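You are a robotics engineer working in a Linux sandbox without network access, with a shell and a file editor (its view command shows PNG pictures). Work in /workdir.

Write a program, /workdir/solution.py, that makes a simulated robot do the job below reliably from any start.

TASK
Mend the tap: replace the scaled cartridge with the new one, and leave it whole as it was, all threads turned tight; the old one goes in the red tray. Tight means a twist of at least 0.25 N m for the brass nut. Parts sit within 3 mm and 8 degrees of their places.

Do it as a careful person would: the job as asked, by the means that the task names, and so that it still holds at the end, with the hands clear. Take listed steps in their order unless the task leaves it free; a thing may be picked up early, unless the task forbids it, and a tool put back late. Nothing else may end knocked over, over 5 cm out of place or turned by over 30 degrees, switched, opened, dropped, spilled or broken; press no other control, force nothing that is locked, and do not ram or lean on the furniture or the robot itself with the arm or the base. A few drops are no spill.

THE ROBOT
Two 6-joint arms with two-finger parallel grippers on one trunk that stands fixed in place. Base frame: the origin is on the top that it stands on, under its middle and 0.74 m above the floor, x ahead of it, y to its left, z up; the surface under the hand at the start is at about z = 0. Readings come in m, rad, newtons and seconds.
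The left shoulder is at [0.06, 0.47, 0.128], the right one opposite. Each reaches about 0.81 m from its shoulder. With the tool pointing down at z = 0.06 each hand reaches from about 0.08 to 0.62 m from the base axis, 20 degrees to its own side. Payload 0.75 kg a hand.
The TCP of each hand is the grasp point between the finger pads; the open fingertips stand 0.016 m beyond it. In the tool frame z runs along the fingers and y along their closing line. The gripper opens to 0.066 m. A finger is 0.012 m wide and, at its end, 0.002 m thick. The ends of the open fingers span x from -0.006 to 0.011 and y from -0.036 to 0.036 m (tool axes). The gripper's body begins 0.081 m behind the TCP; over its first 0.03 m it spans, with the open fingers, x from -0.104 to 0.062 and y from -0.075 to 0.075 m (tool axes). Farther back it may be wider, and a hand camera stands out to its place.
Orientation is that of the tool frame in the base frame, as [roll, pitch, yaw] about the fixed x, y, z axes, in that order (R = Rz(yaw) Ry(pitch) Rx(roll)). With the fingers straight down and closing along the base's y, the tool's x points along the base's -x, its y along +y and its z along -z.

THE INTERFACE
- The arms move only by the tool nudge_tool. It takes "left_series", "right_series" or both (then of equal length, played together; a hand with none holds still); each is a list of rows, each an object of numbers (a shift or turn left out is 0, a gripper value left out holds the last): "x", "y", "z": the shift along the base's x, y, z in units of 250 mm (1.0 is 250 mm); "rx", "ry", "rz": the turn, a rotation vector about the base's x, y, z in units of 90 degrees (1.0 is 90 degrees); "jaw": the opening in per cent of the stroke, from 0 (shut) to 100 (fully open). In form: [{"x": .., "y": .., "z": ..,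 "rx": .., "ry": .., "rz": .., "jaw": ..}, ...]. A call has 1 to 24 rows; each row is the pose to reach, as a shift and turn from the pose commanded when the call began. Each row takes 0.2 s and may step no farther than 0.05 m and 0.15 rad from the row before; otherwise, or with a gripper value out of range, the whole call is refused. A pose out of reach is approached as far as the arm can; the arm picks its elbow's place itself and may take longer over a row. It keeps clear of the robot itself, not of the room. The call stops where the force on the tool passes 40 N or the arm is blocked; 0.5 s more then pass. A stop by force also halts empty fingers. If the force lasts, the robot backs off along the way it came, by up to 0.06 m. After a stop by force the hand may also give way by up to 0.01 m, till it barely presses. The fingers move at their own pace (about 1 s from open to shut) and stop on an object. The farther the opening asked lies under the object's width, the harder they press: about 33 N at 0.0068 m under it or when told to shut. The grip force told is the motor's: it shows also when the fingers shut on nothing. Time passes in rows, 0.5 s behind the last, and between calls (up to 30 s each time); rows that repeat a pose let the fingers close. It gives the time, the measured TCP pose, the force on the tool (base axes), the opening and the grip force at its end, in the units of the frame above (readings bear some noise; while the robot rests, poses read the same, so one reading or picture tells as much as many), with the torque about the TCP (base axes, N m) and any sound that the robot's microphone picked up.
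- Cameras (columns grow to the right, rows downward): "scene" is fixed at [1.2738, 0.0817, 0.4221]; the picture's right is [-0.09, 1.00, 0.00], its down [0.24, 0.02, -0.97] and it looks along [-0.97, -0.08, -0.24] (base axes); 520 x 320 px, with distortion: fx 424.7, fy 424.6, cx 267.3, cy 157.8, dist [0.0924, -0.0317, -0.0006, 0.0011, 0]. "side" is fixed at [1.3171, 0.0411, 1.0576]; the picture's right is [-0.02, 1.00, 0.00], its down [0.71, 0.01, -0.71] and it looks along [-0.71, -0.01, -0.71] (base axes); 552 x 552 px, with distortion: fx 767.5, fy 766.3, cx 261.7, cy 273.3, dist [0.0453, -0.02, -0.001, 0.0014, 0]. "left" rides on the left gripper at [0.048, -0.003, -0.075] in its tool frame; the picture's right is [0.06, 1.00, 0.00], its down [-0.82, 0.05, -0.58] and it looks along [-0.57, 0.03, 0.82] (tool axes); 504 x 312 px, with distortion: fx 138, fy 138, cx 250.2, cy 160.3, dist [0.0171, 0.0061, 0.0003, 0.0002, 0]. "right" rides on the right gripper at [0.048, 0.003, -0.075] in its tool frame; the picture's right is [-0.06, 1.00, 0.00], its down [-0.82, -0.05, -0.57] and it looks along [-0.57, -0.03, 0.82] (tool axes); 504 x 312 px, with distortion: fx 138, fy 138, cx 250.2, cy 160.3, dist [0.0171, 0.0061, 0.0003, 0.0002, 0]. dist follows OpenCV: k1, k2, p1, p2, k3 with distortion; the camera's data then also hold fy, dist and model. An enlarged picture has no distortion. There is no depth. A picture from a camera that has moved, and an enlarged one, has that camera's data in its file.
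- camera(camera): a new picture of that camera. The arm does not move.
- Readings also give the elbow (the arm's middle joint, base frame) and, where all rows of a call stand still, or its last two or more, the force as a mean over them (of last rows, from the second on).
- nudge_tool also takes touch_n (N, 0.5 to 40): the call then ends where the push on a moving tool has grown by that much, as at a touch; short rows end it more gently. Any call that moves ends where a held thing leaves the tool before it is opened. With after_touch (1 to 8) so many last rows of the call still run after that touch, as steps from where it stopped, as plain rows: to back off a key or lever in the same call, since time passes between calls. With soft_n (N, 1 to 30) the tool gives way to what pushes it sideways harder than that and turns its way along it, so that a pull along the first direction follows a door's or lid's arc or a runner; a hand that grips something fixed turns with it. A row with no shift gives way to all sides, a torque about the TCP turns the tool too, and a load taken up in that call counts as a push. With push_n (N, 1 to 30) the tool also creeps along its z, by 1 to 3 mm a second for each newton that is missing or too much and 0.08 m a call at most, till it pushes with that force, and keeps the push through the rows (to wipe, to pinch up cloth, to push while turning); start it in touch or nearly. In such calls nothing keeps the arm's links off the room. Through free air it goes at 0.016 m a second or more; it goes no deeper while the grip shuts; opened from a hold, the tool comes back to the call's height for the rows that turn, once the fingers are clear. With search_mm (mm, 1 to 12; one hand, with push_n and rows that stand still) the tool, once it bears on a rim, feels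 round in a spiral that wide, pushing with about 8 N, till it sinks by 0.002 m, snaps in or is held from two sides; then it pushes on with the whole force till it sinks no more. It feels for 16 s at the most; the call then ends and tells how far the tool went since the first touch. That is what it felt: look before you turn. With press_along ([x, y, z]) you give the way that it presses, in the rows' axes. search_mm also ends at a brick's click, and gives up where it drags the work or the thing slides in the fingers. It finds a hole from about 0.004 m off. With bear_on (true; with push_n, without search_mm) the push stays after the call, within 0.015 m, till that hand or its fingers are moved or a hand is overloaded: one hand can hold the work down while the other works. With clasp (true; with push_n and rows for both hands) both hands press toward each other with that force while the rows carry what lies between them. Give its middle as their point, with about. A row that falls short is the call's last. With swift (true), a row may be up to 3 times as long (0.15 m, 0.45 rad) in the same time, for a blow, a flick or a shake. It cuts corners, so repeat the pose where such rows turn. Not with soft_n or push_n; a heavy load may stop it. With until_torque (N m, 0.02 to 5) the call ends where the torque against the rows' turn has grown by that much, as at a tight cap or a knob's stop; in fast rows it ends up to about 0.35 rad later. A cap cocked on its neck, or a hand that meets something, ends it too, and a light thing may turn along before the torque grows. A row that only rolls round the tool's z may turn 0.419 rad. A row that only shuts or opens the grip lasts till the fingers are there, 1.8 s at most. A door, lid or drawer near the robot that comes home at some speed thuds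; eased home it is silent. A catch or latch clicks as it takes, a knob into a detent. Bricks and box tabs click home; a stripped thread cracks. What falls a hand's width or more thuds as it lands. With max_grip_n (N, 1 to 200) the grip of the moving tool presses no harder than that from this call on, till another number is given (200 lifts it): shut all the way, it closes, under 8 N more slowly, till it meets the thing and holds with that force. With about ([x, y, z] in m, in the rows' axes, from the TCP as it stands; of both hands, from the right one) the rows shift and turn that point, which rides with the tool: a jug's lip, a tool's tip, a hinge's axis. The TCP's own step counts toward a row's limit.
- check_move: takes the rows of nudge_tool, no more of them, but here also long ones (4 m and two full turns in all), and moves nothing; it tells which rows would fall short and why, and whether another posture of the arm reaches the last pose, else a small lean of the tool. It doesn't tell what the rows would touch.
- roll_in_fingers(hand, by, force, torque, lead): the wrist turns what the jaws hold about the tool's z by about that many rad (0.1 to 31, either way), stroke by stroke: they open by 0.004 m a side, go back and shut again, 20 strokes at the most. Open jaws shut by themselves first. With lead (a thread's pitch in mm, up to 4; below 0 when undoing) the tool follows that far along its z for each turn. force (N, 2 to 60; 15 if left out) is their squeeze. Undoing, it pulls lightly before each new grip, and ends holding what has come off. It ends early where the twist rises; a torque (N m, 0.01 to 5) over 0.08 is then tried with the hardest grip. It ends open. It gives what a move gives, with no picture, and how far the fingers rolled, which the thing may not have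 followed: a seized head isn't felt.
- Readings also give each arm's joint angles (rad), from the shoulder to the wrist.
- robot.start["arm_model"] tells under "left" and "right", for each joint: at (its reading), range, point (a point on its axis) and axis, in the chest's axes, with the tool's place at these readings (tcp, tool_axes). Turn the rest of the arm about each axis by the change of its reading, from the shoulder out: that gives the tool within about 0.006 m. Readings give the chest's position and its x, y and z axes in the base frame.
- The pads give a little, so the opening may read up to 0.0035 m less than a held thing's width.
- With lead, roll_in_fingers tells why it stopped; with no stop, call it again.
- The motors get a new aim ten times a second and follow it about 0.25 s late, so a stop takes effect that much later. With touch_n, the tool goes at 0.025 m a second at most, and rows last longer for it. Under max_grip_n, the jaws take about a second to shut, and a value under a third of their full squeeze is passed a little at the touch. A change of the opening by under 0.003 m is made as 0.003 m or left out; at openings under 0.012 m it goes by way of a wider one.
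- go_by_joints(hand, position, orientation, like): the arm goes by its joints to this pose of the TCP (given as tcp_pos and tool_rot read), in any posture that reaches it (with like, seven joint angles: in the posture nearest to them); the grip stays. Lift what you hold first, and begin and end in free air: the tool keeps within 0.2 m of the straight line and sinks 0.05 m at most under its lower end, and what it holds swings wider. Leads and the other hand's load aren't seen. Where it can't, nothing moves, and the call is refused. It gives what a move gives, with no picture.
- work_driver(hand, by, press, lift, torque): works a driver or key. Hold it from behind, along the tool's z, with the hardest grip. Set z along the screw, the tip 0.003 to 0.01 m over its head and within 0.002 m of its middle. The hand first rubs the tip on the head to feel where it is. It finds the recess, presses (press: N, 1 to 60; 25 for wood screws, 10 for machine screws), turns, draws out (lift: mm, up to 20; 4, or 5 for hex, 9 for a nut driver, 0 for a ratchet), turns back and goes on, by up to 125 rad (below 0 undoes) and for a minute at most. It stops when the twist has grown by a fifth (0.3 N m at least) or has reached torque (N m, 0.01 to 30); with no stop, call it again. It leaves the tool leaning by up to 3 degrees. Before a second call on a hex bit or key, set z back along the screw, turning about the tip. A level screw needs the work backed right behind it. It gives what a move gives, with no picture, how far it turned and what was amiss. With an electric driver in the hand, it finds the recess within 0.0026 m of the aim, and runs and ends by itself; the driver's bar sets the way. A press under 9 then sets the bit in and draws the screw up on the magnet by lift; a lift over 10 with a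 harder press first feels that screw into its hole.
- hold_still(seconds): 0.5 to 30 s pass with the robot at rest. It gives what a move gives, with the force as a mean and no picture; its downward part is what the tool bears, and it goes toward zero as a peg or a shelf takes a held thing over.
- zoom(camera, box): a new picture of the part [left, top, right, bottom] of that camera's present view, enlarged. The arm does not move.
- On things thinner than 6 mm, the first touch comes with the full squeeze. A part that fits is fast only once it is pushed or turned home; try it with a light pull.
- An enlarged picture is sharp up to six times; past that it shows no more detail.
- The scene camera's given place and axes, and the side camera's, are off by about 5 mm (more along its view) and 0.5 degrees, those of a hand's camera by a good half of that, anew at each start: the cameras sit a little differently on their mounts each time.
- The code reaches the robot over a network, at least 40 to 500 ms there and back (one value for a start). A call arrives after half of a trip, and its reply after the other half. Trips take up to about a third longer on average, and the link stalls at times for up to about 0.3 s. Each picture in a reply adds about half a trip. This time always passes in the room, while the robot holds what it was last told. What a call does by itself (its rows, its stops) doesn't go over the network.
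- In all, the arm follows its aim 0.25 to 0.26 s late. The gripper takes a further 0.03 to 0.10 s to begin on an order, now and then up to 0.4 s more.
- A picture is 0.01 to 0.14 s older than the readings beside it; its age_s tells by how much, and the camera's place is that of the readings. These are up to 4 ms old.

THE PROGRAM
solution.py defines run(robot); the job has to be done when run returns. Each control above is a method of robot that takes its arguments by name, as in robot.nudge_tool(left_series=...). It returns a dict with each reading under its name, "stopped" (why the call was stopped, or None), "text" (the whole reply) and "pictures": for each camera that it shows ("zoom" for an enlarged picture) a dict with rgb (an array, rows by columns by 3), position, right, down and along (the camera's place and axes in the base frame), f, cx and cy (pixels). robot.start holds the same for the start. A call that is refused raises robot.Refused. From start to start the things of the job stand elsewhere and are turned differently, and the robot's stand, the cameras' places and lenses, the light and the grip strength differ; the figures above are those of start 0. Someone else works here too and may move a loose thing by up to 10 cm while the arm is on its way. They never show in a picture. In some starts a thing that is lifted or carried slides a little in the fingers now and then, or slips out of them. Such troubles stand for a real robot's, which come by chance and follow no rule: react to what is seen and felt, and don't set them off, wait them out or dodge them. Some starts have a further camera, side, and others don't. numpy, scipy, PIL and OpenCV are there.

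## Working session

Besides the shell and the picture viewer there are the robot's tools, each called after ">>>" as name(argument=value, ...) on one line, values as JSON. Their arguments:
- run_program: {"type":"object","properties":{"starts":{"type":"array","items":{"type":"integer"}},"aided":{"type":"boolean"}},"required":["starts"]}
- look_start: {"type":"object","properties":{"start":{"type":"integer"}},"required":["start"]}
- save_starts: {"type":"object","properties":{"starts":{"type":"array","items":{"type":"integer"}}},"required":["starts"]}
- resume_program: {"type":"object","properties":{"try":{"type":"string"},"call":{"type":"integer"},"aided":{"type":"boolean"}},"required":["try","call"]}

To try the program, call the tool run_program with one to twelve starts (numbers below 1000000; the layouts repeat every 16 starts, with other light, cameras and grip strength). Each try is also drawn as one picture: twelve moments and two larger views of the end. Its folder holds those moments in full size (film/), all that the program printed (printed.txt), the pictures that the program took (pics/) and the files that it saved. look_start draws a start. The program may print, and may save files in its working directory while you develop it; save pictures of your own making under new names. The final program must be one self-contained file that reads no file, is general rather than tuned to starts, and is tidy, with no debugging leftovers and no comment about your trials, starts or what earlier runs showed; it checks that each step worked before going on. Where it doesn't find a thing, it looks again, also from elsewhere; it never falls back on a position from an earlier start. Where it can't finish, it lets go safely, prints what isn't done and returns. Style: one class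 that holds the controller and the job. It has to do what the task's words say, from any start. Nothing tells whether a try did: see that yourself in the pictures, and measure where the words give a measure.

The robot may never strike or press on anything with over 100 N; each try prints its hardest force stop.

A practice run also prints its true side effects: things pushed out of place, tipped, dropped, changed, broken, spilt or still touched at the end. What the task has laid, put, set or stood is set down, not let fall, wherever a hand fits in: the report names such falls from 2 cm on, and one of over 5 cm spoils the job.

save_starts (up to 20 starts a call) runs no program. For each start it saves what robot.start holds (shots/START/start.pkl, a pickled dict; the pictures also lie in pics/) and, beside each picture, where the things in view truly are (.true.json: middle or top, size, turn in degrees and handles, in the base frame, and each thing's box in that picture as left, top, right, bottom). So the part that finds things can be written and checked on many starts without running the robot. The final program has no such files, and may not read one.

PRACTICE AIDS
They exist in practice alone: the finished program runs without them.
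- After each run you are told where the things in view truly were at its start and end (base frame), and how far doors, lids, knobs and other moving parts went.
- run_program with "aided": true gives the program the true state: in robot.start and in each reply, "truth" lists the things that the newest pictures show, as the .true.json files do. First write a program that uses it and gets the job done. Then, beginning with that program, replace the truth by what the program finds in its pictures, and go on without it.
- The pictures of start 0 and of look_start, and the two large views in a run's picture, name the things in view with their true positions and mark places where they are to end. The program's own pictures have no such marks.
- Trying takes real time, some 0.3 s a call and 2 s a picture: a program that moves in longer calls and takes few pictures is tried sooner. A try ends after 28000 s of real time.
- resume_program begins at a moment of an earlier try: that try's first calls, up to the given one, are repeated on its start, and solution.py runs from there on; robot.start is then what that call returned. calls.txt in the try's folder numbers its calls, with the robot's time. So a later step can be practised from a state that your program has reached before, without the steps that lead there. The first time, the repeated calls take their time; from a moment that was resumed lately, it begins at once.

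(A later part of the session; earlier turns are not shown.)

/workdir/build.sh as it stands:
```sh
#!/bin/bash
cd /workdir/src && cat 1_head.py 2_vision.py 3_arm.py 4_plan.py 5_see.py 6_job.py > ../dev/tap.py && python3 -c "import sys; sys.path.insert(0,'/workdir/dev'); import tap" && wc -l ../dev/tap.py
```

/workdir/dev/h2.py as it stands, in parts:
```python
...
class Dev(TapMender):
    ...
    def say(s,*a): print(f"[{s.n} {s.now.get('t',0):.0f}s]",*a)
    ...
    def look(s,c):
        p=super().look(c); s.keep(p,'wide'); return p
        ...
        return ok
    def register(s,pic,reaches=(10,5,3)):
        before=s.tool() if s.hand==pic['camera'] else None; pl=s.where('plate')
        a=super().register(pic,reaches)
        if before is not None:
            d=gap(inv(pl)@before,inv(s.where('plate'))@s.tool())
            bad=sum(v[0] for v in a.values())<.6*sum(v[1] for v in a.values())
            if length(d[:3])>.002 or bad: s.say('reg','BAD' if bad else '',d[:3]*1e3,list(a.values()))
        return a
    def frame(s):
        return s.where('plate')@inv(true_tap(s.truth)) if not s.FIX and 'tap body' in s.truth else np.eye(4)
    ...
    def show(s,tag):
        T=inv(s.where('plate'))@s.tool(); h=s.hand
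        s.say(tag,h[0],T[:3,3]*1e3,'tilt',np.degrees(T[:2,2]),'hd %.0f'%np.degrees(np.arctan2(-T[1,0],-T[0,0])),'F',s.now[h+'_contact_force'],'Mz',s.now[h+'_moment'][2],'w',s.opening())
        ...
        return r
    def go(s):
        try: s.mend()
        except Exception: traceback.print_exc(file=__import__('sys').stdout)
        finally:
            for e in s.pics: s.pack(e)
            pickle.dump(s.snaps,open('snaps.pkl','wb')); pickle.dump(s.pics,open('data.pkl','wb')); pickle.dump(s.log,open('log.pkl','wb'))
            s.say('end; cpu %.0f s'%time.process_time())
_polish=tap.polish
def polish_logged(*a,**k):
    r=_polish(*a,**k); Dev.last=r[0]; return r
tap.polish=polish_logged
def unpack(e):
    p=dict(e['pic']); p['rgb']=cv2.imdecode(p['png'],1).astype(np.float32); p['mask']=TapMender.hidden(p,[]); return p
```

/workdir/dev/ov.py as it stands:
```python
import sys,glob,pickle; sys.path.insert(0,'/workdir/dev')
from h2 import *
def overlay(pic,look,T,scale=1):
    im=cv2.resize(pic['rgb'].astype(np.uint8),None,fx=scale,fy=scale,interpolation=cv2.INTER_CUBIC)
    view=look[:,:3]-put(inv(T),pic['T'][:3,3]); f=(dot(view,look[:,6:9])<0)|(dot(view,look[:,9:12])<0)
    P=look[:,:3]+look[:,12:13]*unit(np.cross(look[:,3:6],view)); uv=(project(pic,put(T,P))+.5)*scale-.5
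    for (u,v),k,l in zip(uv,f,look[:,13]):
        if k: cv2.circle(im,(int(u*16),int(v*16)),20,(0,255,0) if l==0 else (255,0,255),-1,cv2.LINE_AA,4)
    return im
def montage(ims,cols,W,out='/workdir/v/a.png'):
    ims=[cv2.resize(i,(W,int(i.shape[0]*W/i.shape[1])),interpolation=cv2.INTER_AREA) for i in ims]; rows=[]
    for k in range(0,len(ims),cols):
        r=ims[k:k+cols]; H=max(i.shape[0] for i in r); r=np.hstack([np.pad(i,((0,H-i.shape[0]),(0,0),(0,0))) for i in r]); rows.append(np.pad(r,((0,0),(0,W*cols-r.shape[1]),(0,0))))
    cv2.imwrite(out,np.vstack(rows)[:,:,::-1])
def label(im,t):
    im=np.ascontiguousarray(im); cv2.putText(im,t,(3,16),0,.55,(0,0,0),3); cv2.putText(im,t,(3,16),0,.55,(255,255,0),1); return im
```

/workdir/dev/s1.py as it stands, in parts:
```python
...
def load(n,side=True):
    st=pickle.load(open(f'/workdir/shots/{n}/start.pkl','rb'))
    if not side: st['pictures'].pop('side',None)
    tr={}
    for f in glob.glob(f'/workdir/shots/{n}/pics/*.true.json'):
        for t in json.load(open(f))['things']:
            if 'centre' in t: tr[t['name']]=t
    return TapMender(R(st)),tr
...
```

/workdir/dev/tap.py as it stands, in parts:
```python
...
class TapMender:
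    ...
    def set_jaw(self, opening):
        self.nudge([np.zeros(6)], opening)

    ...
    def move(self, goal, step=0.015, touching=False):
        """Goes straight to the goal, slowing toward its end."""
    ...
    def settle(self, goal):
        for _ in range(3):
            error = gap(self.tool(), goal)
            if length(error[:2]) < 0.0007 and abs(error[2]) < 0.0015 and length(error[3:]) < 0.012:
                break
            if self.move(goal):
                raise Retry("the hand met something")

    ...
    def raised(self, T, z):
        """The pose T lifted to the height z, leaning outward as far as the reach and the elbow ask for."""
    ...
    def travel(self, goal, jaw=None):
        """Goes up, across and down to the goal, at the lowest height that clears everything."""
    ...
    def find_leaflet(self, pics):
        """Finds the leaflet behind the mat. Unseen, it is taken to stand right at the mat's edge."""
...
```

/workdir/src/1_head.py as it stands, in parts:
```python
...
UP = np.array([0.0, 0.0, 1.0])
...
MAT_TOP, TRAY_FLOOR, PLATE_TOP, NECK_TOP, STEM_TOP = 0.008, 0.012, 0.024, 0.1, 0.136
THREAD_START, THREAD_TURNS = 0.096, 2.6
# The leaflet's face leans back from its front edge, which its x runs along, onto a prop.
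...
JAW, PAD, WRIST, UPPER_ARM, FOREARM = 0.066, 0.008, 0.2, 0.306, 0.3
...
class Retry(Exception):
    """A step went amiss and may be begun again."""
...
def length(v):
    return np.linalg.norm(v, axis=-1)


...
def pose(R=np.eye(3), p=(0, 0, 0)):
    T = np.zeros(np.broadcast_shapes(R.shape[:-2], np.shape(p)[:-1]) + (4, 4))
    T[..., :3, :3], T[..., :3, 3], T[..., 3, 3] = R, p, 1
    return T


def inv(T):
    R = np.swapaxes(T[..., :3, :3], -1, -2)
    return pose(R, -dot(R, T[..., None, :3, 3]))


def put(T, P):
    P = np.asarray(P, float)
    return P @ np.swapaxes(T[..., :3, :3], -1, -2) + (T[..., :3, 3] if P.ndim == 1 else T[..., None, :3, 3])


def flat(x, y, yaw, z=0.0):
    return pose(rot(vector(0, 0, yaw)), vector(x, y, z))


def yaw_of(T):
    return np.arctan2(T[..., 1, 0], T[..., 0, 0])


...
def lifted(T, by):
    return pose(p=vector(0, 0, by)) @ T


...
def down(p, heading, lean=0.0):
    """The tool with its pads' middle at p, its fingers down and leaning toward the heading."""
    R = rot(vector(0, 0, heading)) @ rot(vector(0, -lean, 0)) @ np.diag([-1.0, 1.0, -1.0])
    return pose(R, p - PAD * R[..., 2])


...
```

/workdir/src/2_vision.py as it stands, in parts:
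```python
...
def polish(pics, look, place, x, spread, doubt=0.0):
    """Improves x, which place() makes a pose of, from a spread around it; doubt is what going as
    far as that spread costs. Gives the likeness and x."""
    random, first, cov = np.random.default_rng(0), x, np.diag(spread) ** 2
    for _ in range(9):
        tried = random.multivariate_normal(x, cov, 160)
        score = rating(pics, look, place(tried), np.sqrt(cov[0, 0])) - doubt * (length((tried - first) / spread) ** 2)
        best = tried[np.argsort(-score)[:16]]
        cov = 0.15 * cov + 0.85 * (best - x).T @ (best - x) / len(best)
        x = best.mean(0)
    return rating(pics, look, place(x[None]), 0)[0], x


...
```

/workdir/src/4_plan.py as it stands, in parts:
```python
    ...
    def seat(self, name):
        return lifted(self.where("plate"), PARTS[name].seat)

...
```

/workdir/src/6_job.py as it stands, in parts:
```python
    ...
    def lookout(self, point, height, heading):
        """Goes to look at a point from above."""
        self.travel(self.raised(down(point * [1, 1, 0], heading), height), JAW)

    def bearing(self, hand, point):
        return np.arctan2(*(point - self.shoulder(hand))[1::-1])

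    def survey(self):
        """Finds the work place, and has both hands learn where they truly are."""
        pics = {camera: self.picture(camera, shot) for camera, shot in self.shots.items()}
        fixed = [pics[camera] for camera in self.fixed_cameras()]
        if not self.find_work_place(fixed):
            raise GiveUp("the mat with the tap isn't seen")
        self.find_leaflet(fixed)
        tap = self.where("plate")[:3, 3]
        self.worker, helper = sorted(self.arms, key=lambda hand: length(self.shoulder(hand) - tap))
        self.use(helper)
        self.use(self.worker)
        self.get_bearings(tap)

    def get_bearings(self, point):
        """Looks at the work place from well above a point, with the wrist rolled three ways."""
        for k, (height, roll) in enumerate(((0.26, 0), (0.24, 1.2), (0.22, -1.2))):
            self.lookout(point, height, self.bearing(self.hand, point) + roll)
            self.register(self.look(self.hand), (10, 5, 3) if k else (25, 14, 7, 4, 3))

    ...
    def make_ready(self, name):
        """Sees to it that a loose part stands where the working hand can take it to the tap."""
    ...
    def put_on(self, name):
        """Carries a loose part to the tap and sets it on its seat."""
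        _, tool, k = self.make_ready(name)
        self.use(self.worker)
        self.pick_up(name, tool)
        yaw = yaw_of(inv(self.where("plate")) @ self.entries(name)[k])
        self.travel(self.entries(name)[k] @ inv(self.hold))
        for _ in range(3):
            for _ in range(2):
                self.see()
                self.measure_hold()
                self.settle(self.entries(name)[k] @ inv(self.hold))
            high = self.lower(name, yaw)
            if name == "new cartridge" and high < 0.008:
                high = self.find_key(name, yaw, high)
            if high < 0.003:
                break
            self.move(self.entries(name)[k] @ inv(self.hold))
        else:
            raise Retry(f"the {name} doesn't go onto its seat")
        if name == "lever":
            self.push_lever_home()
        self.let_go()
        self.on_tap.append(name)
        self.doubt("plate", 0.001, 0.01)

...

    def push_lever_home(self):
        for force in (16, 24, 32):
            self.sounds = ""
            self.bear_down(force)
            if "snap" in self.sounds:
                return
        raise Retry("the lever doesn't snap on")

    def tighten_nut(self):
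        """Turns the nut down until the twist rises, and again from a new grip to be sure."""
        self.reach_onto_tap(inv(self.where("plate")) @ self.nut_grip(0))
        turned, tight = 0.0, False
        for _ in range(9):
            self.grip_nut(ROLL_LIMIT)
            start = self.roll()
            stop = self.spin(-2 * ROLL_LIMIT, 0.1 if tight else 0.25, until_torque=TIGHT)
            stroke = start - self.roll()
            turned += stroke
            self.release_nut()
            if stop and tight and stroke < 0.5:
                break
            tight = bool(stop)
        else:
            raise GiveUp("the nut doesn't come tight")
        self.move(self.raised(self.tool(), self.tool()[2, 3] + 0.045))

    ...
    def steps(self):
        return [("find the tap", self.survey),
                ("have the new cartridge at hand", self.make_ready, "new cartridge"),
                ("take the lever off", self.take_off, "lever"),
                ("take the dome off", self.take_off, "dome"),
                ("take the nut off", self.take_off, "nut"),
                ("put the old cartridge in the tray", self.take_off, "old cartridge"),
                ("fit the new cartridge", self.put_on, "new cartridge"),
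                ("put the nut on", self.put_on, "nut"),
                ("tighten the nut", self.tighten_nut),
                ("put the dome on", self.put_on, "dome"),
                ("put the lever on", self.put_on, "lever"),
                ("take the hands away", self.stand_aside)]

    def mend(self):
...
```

View /workdir/v/a.png

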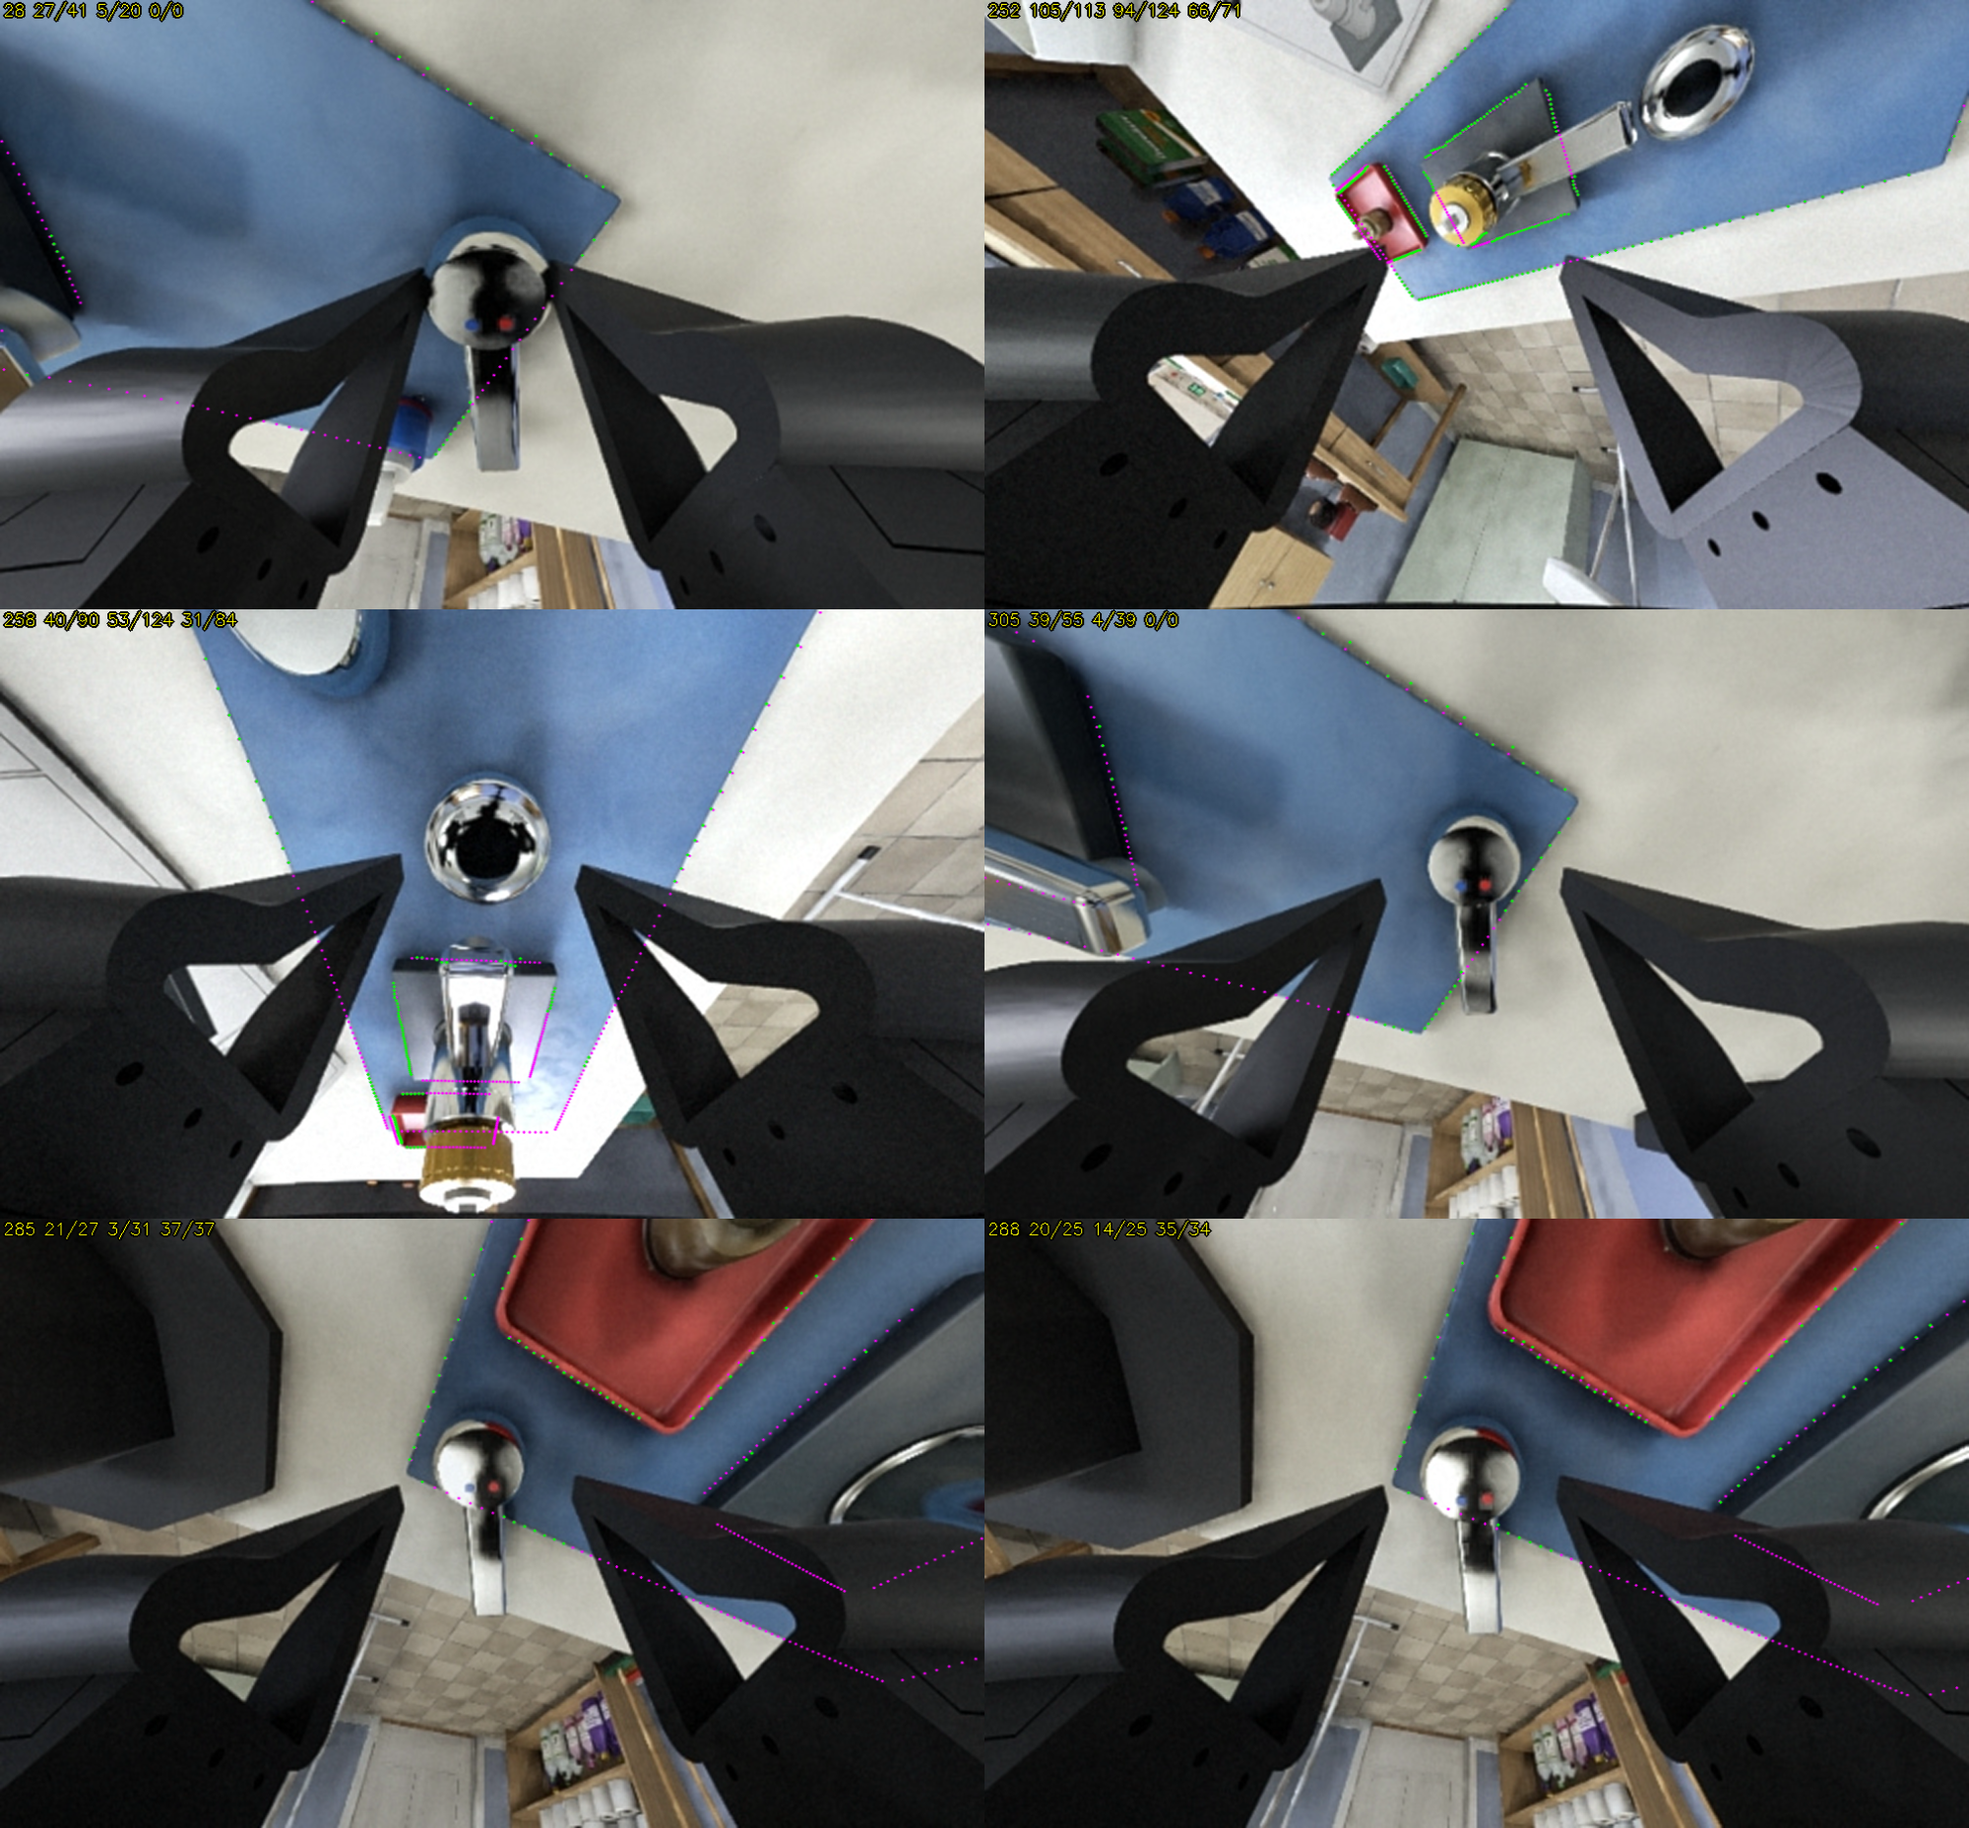

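```bash
cd /workdir; python3 - <<'E'
p='src/2_vision.py'; s=open(p).read()
s=s.replace('''- doubt * (length((tried - first) / spread) ** 2)''','''- doubt * length((tried - first) / np.maximum(spread, 1e-9)) ** 2''')
open(p,'w').write(s)
p='src/6_job.py'; s=open(p).read()
s=s.replace('''        if name == "lever":
            self.push_lever_home()
''','')
s=s.replace('''        _, tool, k = self.make_ready(name)
''','''        _, tool, k = self.make_ready(name)
        self.sounds = ""
''')
a=s.index('    def push_lever_home'); b=s.index('    def tighten_nut')
s=s[:a]+'''    def push_lever_home(self):
        """Presses on the lever's hub with the shut fingers until it snaps onto the stem."""
        top = put(self.seat("lever"), HUB_TOP * UP)
        tool = down(top + PAD * UP, self.bearing(self.hand, top), 0.1)
        self.travel(lifted(tool, 0.015))
        self.set_jaw(0)
        self.settle(lifted(tool, 0.005))
        self.move(tool, touching=True)
        for force in (24, 30, 36):
            if "snap" not in self.sounds:
                self.bear_down(force)
        self.move(self.raised(self.tool(), tool[2, 3] + 0.02))
        if "snap" not in self.sounds:
            raise Retry("the lever doesn't snap on")

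'''+s[b:]
s=s.replace('''                ("take the hands away"''','''                ("press the lever home", self.push_lever_home),
                ("take the hands away"''')
s=s.replace('''        self.get_bearings(tap)

''','''        self.find_leaflet(fixed + self.get_bearings(tap))

''')
s=s.replace('''        for k, (height, roll) in enumerate(((0.26, 0), (0.24, 1.2), (0.22, -1.2))):
            self.lookout(point, height, self.bearing(self.hand, point) + roll)
            self.register(self.look(self.hand), (10, 5, 3) if k else (25, 14, 7, 4, 3))''','''        pics = []
        for height, roll in ((0.26, 0), (0.24, 1.2), (0.22, -1.2)):
            self.lookout(point, height, self.bearing(self.hand, point) + roll)
            pics.append(self.look(self.hand))
            self.register(pics[-1], (10, 5, 3) if roll else (25, 14, 7, 4, 3))
        return pics''')
open(p,'w').write(s)
p='src/1_head.py'; s=open(p).read()
s=s.replace('''THREAD_START, THREAD_TURNS = 0.096, 2.6''','''THREAD_START, THREAD_TURNS, HUB_TOP = 0.096, 2.6, 0.025''')
open(p,'w').write(s)
p='dev/h2.py'; s=open(p).read()
s=s.replace('''    def register(s,pic''','''    def find_leaflet(s,pics):
        super().find_leaflet(pics)
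        if s.aided and 'tap leaflet' in s.truth:
            l=s.truth['tap leaflet']; L=flat(*l['centre'][:2],np.radians(l['yaw']))@pose(p=[0,-.0965,0]); D=inv(L)@s.frame_inv()@s.leaflet
            s.say('leaflet err',D[:2,3]*1e3,'%.1f'%np.degrees(yaw_of(D)))
    def frame_inv(s): return inv(s.frame())
    def bear_down(s,f):
        r=super().bear_down(f); s.show(f'bore {f}'); return r
    def register(s,pic''')
s=s.replace("if length(d[:3])>.002 or bad:","if length(d[:3])>.0025 or sum(v[0] for v in a.values())<.4*sum(v[1] for v in a.values()):")
s=s.replace('''    def go(s):
        try: s.mend()
        except Exception: traceback.print_exc(file=__import__('sys').stdout)
        finally:
''','''    def go(s):
        import sys,io
        real=sys.stdout; sys.stdout=buf=io.StringIO()
        try: s.mend()
        except Exception: traceback.print_exc(file=sys.stdout)
        finally:
            sys.stdout=real; text=buf.getvalue(); open('full.txt','w').write(text)
            print('\\n'.join(l[:170] for l in text.split('\\n') if l and (l[0]!='[' or any(k in l for k in('WRONG','FALSE','TEXT','leaflet')) and 'heard: pop' not in l or 'STOP' in l and 'torque grew' not in l)))
''')
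open(p,'w').write(s)
E
./build.sh
```

```text
1477 ../dev/tap.py
```

>>> run_program(starts=[1,2,3,9,14,6], aided=true)

```text
start 1: the program ran to its end; ended at 443 s after 214 calls; force stops 0; side effects: none; picture: runs/028_start1/film.png
truly, at the start (base frame, m): new cartridge middle [0.308, 0.102, 0.039], turned -44.0 degrees; cover dome middle [0.453, -0.092, 0.104], turned 135.0 degrees; tap lever middle [0.427, -0.066, 0.14], turned 135.0 degrees; red tray top [0.559, -0.233, 0.012], turned 135.0 degrees; tap leaflet middle [0.172, -0.22, 0.133], turned 129.0 degrees; tap body middle [0.433, -0.072, 0.054], turned 135.0 degrees; blue work mat middle [0.445, -0.078, 0.004], turned 135.0 degrees; red tray middle [0.559, -0.233, 0.018], turned 135.0 degrees
truly, at the end (base frame, m): new cartridge middle [0.296, 0.328, 0.018], turned 76.0 degrees; cover dome middle [0.268, 0.01, 0.024], turned 165.0 degrees; brass nut middle [0.465, -0.212, 0.018], turned 90.0 degrees; tap lever middle [0.288, -0.091, 0.026], turned -135.0 degrees; scaled cartridge middle [0.562, -0.235, 0.043], turned 104.0 degrees; red tray top [0.558, -0.234, 0.012], turned 135.0 degrees; tap leaflet middle [0.172, -0.22, 0.133], turned 129.0 degrees; charcoal towel middle [0.089, -0.709, 0.408], its own corners [[0.239, -0.838, 0.268], [-0.034, -0.573, 0.265], [-0.056, -0.581, 0.271], [0.202, -0.849, 0.265]], 9% lying open; yellow t-shirt middle [0.348, -0.652, 0.036], its own corners (two of the hem, then the upper outer ends) [[0.398, -0.581, 0.006], [0.357, -0.649, 0.005], [0.244, -0.616, 0.005], [0.441, -0.664, 0.005]], the middle of its top edge [0.265, -0.696, 0.006], 20% lying open; tap body middle [0.432, -0.073, 0.054], turned 135.0 degrees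; washing tub middle [0.342, -0.645, 0.043], turned 135.0 degrees; red tray middle [0.558, -0.234, 0.018], turned 135.0 degrees
[0 0s] leaflet err [-0.2 -0.6] 0.4
[11 29s] leaflet err [-0.5 -0.5] 0.4
the new cartridge doesn't go onto its seat; trying again
[198 402s] examine new cartridge 1.00 upright at [284.4  79.2] -150 err [ 2.8  0.8 -0.8] WRONG
[201 405s] examine new cartridge 1.00 upright at [284.4  79.1] -150 err [ 2.8  0.7 -3.2] WRONG
[208 419s] STOP nudge_tool stopped in row 9 (right hand): the held thing left the tool; the commanded pose is now the
the new cartridge slipped out of the fingers; trying again
Stopped: no hand can get at the new cartridge. Not done: fit the new cartridge, put the nut on, tighten the nut, put the dome on, put the lever on, press the lever home, 
[214 442s] end; cpu 35 s

start 2: the program ran to its end; ended at 631 s after 358 calls; force stops 0; side effects: none; picture: runs/028_start2/film.png
truly, at the start (base frame, m): new cartridge middle [0.331, 0.147, 0.039], turned -169.0 degrees; cover dome middle [0.453, -0.092, 0.104], turned 135.0 degrees; tap lever middle [0.427, -0.066, 0.14], turned 135.0 degrees; red tray top [0.559, -0.233, 0.012], turned 135.0 degrees; tap leaflet middle [0.205, -0.199, 0.133], turned 136.0 degrees; tap body middle [0.433, -0.072, 0.054], turned 135.0 degrees; blue work mat middle [0.445, -0.078, 0.004], turned 135.0 degrees; red tray middle [0.559, -0.233, 0.018], turned 135.0 degrees
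truly, at the end (base frame, m): new cartridge middle [0.453, -0.092, 0.105], turned 135.0 degrees; cover dome middle [0.452, -0.093, 0.104], turned 134.0 degrees; tap lever middle [0.427, -0.067, 0.14], turned 136.0 degrees; scaled cartridge middle [0.559, -0.232, 0.043], turned 106.0 degrees; red tray top [0.559, -0.233, 0.012], turned 135.0 degrees; tap leaflet middle [0.205, -0.199, 0.133], turned 136.0 degrees; charcoal towel middle [0.089, -0.709, 0.408], its own corners [[0.239, -0.838, 0.268], [-0.034, -0.573, 0.265], [-0.055, -0.581, 0.271], [0.202, -0.849, 0.265]], 9% lying open; yellow t-shirt middle [0.348, -0.652, 0.036], its own corners (two of the hem, then the upper outer ends) [[0.398, -0.581, 0.006], [0.357, -0.649, 0.005], [0.244, -0.616, 0.005], [0.441, -0.664, 0.005]], the middle of its top edge [0.265, -0.696, 0.006], 20% lying open; washing tub middle [0.342, -0.645, 0.043], turned 135.0 degrees; tap body middle [0.433, -0.073, 0.054], turned 135.0 degrees; red tray middle [0.559, -0.233, 0.018], turned 135.0 degrees
[0 0s] leaflet err [-2.4  1.1] 0.0
[11 28s] leaflet err [-1.7  0.6] 0.8
[14 35s] examine new cartridge 1.00 upright at [255.3 -82.7] 56 err [ 1.   0.6 -8.8] WRONG
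[354 621s] TEXT nudge_tool ['heard: snap']
The tap is mended.
[358 631s] end; cpu 29 s

start 3: the program ran to its end; ended at 519 s after 303 calls; force stops 0; side effects: none; picture: runs/028_start3/film.png
truly, at the start (base frame, m): new cartridge middle [0.342, 0.089, 0.039], turned -152.0 degrees; cover dome middle [0.453, -0.092, 0.104], turned 135.0 degrees; tap lever middle [0.427, -0.066, 0.14], turned 135.0 degrees; red tray top [0.559, -0.233, 0.012], turned 135.0 degrees; tap leaflet middle [0.2, -0.191, 0.133], turned 139.0 degrees; tap body middle [0.433, -0.072, 0.054], turned 135.0 degrees; blue work mat middle [0.445, -0.078, 0.004], turned 135.0 degrees; red tray middle [0.559, -0.233, 0.018], turned 135.0 degrees
truly, at the end (base frame, m): new cartridge middle [0.452, -0.092, 0.105], turned 135.0 degrees; cover dome middle [0.452, -0.093, 0.104], turned 134.0 degrees; tap lever middle [0.426, -0.068, 0.14], turned 137.0 degrees; scaled cartridge middle [0.558, -0.234, 0.043], turned 104.0 degrees; red tray top [0.559, -0.234, 0.012], turned 135.0 degrees; tap leaflet middle [0.2, -0.191, 0.133], turned 139.0 degrees; charcoal towel middle [0.089, -0.709, 0.408], its own corners [[0.239, -0.838, 0.268], [-0.034, -0.573, 0.265], [-0.056, -0.581, 0.271], [0.202, -0.849, 0.265]], 9% lying open; yellow t-shirt middle [0.348, -0.652, 0.036], its own corners (two of the hem, then the upper outer ends) [[0.398, -0.581, 0.006], [0.357, -0.649, 0.005], [0.244, -0.616, 0.005], [0.441, -0.664, 0.005]], the middle of its top edge [0.265, -0.696, 0.006], 20% lying open; washing tub middle [0.342, -0.645, 0.043], turned 135.0 degrees; tap body middle [0.432, -0.073, 0.054], turned 135.0 degrees; red tray middle [0.559, -0.234, 0.018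], turned 135.0 degrees
[0 0s] leaflet err [-0.1 -0.7] 0.5
[10 25s] leaflet err [-0.1  0.5] 0.1
[13 32s] examine new cartridge 1.00 upright at [206.5 -49.5] 73 err [-0.7 -2.8 -0.1] WRONG
[299 510s] TEXT nudge_tool ['heard: snap']
The tap is mended.
[303 519s] end; cpu 24 s

start 9: the program ran to its end; ended at 52 s after 15 calls; force stops 0; side effects: none; picture: runs/028_start9/film.png
truly, at the start (base frame, m): new cartridge middle [0.491, 0.108, 0.017], turned 127.0 degrees; cover dome middle [0.453, -0.092, 0.104], turned 135.0 degrees; tap lever middle [0.427, -0.066, 0.14], turned 135.0 degrees; red tray top [0.559, -0.233, 0.012], turned 135.0 degrees; tap leaflet middle [0.186, -0.24, 0.133], turned 130.0 degrees; tap body middle [0.433, -0.072, 0.054], turned 135.0 degrees; blue work mat middle [0.445, -0.078, 0.004], turned 135.0 degrees; red tray middle [0.559, -0.233, 0.018], turned 135.0 degrees
truly, at the end (base frame, m): new cartridge middle [0.491, 0.108, 0.017], turned 127.0 degrees; cover dome middle [0.453, -0.092, 0.104], turned 135.0 degrees; tap lever middle [0.427, -0.066, 0.14], turned 135.0 degrees; red tray top [0.559, -0.233, 0.012], turned 135.0 degrees; tap leaflet middle [0.186, -0.24, 0.133], turned 130.0 degrees; yellow t-shirt middle [0.348, -0.652, 0.036], its own corners (two of the hem, then the upper outer ends) [[0.398, -0.581, 0.006], [0.357, -0.649, 0.005], [0.244, -0.616, 0.005], [0.441, -0.664, 0.005]], the middle of its top edge [0.265, -0.696, 0.006], 20% lying open; tap body middle [0.433, -0.072, 0.054], turned 135.0 degrees; washing tub middle [0.342, -0.645, 0.043], turned 135.0 degrees; red tray middle [0.559, -0.233, 0.018], turned 135.0 degrees
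[0 0s] leaflet err [-1.1 -1.2] 2.2
[10 26s] leaflet err [-1.3 -1.8] 2.5
Stopped: no hand can get at the new cartridge. Not done: have the new cartridge at hand, take the lever off, take the dome off, take the nut off, put the old cartridge in
[15 52s] end; cpu 17 s

start 14: the program ran to its end; ended at 563 s after 322 calls; force stops 0; side effects: none; picture: runs/028_start14/film.png
truly, at the start (base frame, m): new cartridge middle [0.314, 0.018, 0.039], turned -59.0 degrees; cover dome middle [0.453, -0.092, 0.104], turned 135.0 degrees; tap lever middle [0.427, -0.066, 0.14], turned 135.0 degrees; red tray top [0.559, -0.233, 0.012], turned 135.0 degrees; tap leaflet middle [0.189, -0.236, 0.133], turned 127.0 degrees; tap body middle [0.433, -0.072, 0.054], turned 135.0 degrees; blue work mat middle [0.445, -0.078, 0.004], turned 135.0 degrees; red tray middle [0.559, -0.233, 0.018], turned 135.0 degrees
truly, at the end (base frame, m): new cartridge middle [0.453, -0.092, 0.105], turned 136.0 degrees; cover dome middle [0.453, -0.092, 0.104], turned 105.0 degrees; tap lever middle [0.427, -0.068, 0.14], turned 138.0 degrees; scaled cartridge middle [0.56, -0.236, 0.043], turned 105.0 degrees; red tray top [0.559, -0.234, 0.012], turned 135.0 degrees; tap leaflet middle [0.189, -0.236, 0.133], turned 127.0 degrees; charcoal towel middle [0.089, -0.709, 0.408], its own corners [[0.239, -0.838, 0.268], [-0.034, -0.573, 0.265], [-0.056, -0.581, 0.271], [0.202, -0.849, 0.265]], 9% lying open; yellow t-shirt middle [0.348, -0.652, 0.036], its own corners (two of the hem, then the upper outer ends) [[0.398, -0.581, 0.006], [0.357, -0.649, 0.005], [0.244, -0.616, 0.005], [0.441, -0.664, 0.005]], the middle of its top edge [0.265, -0.696, 0.006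], 20% lying open; tap body middle [0.434, -0.073, 0.054], turned 136.0 degrees; washing tub middle [0.342, -0.645, 0.043], turned 135.0 degrees; red tray middle [0.559, -0.234, 0.018], turned 135.0 degrees
[0 0s] leaflet err [ 5.6 -0.3] 5.3
[10 26s] leaflet err [ 4.8 -1.3] 5.7
[318 553s] TEXT nudge_tool ['heard: snap']
The tap is mended.
[322 563s] end; cpu 25 s

start 6: the program ran to its end; ended at 528 s after 301 calls; force stops 0; side effects: none; picture: runs/028_start6/film.png
truly, at the start (base frame, m): new cartridge middle [0.426, 0.055, 0.039], turned 103.0 degrees; cover dome middle [0.262, -0.099, 0.104], turned 45.0 degrees; tap lever middle [0.287, -0.073, 0.14], turned 45.0 degrees; red tray top [0.12, -0.205, 0.012], turned 45.0 degrees; tap body middle [0.281, -0.079, 0.054], turned 45.0 degrees; blue work mat middle [0.276, -0.092, 0.004], turned 45.0 degrees; red tray middle [0.12, -0.205, 0.018], turned 45.0 degrees; folded t-shirt middle [0.361, 0.675, 0.036], turned 46.0 degrees; folded t-shirt middle [0.365, 0.667, 0.015], turned 44.0 degrees; pile board middle [0.366, 0.666, 0.003], turned 45.0 degrees; tap leaflet middle [0.21, 0.204, 0.133], turned 36.0 degrees; drawer front middle [0.298, -0.205, -0.107], turned -45.0 degrees; siphon cap middle [0.269, -0.105, -0.122], turned -45.0 degrees
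truly, at the end (base frame, m): new cartridge middle [0.26, -0.1, 0.105], turned -134.0 degrees; cover dome middle [0.261, -0.1, 0.104], turned 46.0 degrees; tap lever middle [0.286, -0.075, 0.14], turned 46.0 degrees; scaled cartridge middle [0.118, -0.205, 0.043], turned 77.0 degrees; red tray top [0.12, -0.205, 0.012], turned 45.0 degrees; tap leaflet middle [0.21, 0.204, 0.133], turned 36.0 degrees; red tray middle [0.12, -0.205, 0.018], turned 45.0 degrees; tap body middle [0.28, -0.081, 0.054], turned 46.0 degrees; blue work mat middle [0.276, -0.092, 0.004], turned 45.0 degrees; folded t-shirt middle [0.361, 0.675, 0.036], turned 46.0 degrees
[0 0s] leaflet err [1.1 0.5] 0.0
[10 24s] leaflet err [1.3 0.3] -0.1
[298 520s] TEXT nudge_tool ['heard: snap']
The tap is mended.
[301 528s] end; cpu 24 s
```

```bash
cd /workdir; sed -n '/put_on new/,$p' runs/028_start1/full.txt | cut -c1-200; cat runs/028_start9/full.txt | cut -c1-200
```

```text
[128 277s] ===== put_on new cartridge
[132 286s] examine new cartridge 0.72 upright at [239.3 -34.9] -86 err [0.4 0.3 2.8]
[135 289s] examine new cartridge 0.66 upright at [239.3 -33.8] -87 err [-0.4 -0.6  1.9]
[139 297s] closed on new cartridge r [238.5 -31.2  68.8] tilt [  1.3 -25.2] hd -87 F [0.5, 2.5, 0.9] Mz 0.0 w 0.008
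[141 299s] hold new cartridge 0.40 d [-0.7 -0.1] 0.9 err before [ 0.8 -0.3 -1.1] after [-0.3 -0.3 -1. ] tilt 0 est 1
[145 308s] hold new cartridge 0.41 d [1.1 5.4] -0.2 err before [-2.6 -0.6 -3.5] after [-1.4 -0.6  1.8] tilt 2 est 0
[150 314s] hold new cartridge 0.43 d [-2.   1.9] -3.8 err before [-1.5 -0.6  1.1] after [-1.6 -0.6  2.1] tilt 2 est 4
[157 331s] lowered new cartridge high 19.6 r [  0.5  -1.8 160.1] tilt [  0.1 -25.3] hd -90 F [-0.1, -0.2, 0.3] Mz -0.02 w 0.008
[160 332s] hold new cartridge 0.37 d [ 5.9 -2.9] -0.7 err before [-5.3 -0.7  5.7] after [ 1.  -0.7  2.6] tilt 16 est 1
[164 337s] hold new cartridge 0.45 d [ 0.2 -1.6] -0.8 err before [ 0.6 -0.6  3.5] after [ 1.1 -0.6  1.8] tilt 16 est 1
[171 353s] lowered new cartridge high 14.9 r [  0.4  -9.9 154.1] tilt [  0.1 -23.8] hd -90 F [-2.4, -1.3, -1.7] Mz -0.03 w 0.008
[174 355s] hold new cartridge 0.40 d [ 5.9 -6.6] 7.4 err before [-1.6 -0.2  5.8] after [ 0.8 -0.2  0.9] tilt 31 est 7
[179 361s] hold new cartridge 0.42 d [ 0.6 -0.3] 0.9 err before [-0.   0.9  0.5] after [0.2 0.9 0.4] tilt 24 est 1
[186 378s] lowered new cartridge high 15.4 r [  0.4  -9.7 151.9] tilt [  0.2 -31. ] hd -90 F [1.0, 2.3, 2.4] Mz -0.01 w 0.008
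the new cartridge doesn't go onto its seat; trying again
[190 389s] reg  [-2.1 -2.  -0.1] [(38, 39), (0, 0), (0, 0)]
[191 389s] hold new cartridge 0.47 d [ 4.4 -3.7] 6.8 err before [-0.1 -1.6  4.6] after [ 1.2 -1.6  2.9] tilt 33 est 7
[192 392s] let go new cartridge r [287.2  71.4  61.7] tilt [ 17.2 -29.7] hd -60 F [1.5, 4.4, 1.1] Mz -0.03 w 0.008
[197 402s] reg  [-0.1 -2.  -1.9] [(27, 26), (0, 0), (0, 0)]
[198 402s] examine new cartridge 1.00 upright at [284.4  79.2] -150 err [ 2.8  0.8 -0.8] WRONG
[201 405s] examine new cartridge 1.00 upright at [284.4  79.1] -150 err [ 2.8  0.7 -3.2] WRONG
[205 413s] closed on new cartridge r [283.1  78.8  63.4] tilt [ 4.3 -7.6] hd -60 F [-0.4, -0.1, -0.9] Mz -0.01 w 0.0078
[207 415s] hold new cartridge 0.52 d [ 3.1 -1.7] 3.9 err before [-0.9 -2.6  2.9] after [ 0.1 -2.6  1.6] tilt 19 est 4
[208 419s] STOP nudge_tool stopped in row 9 (right hand): the held thing left the tool; the commanded pose is now the
the new cartridge slipped out of the fingers; trying again
[212 423s] examine new cartridge 0.46 lying at [-176.1  -12.6] -168 true centre err [ 300.6 -541.3   11.5] tilt 90 yaw 76.0
Stopped: no hand can get at the new cartridge. Not done: fit the new cartridge, put the nut on, tighten the nut, put the dome on, put the lever on, press the lever home, take the hands away.
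[0 0s] ===== survey
[0 0s] leaflet err [-1.1 -1.2] 2.2
[5 13s] reg  [ 1.7 -4.7 -2.5] [(85, 100), (34, 36), (22, 51)]
[10 26s] leaflet err [-1.3 -1.8] 2.5
[10 26s]    plate err [ 0.2 -0.2] -0.0 yaw 135.0
[10 26s] ===== make_ready new cartridge
[13 33s] examine new cartridge 0.38 lying at [-83.2  37.3] -80 true centre err [   0.8 -276.2    8.5] tilt 90 yaw 127.0
Stopped: no hand can get at the new cartridge. Not done: have the new cartridge at hand, take the lever off, take the dome off, take the nut off, put the old cartridge in the tray, fit the new cartrid
```

```bash
cd /workdir/dev; cat > c3.py <<'E'
from ov import *
ims=[]
for a in sys.argv[1:]:
    run,ns=a.split(':'); D=pickle.load(open(f'../runs/{run}/data.pkl','rb'))
    for e in D:
        if str(e['n']) in ns.split(','):
            p=unpack(e); im=overlay(p,LOOKS[e['held']],p['tool']@e['hold'],1) if e['held'] and e['kind']=='zoom' else p['rgb'].astype(np.uint8)
            ims.append(label(im,f"{e['n']} {e['held']} {e['tag']}"))
montage(ims,3,640)
E
python3 c3.py 028_start1:141,145,150,160,174,191,207,211,212 028_start9:12,13
```

```text
(no output)
```

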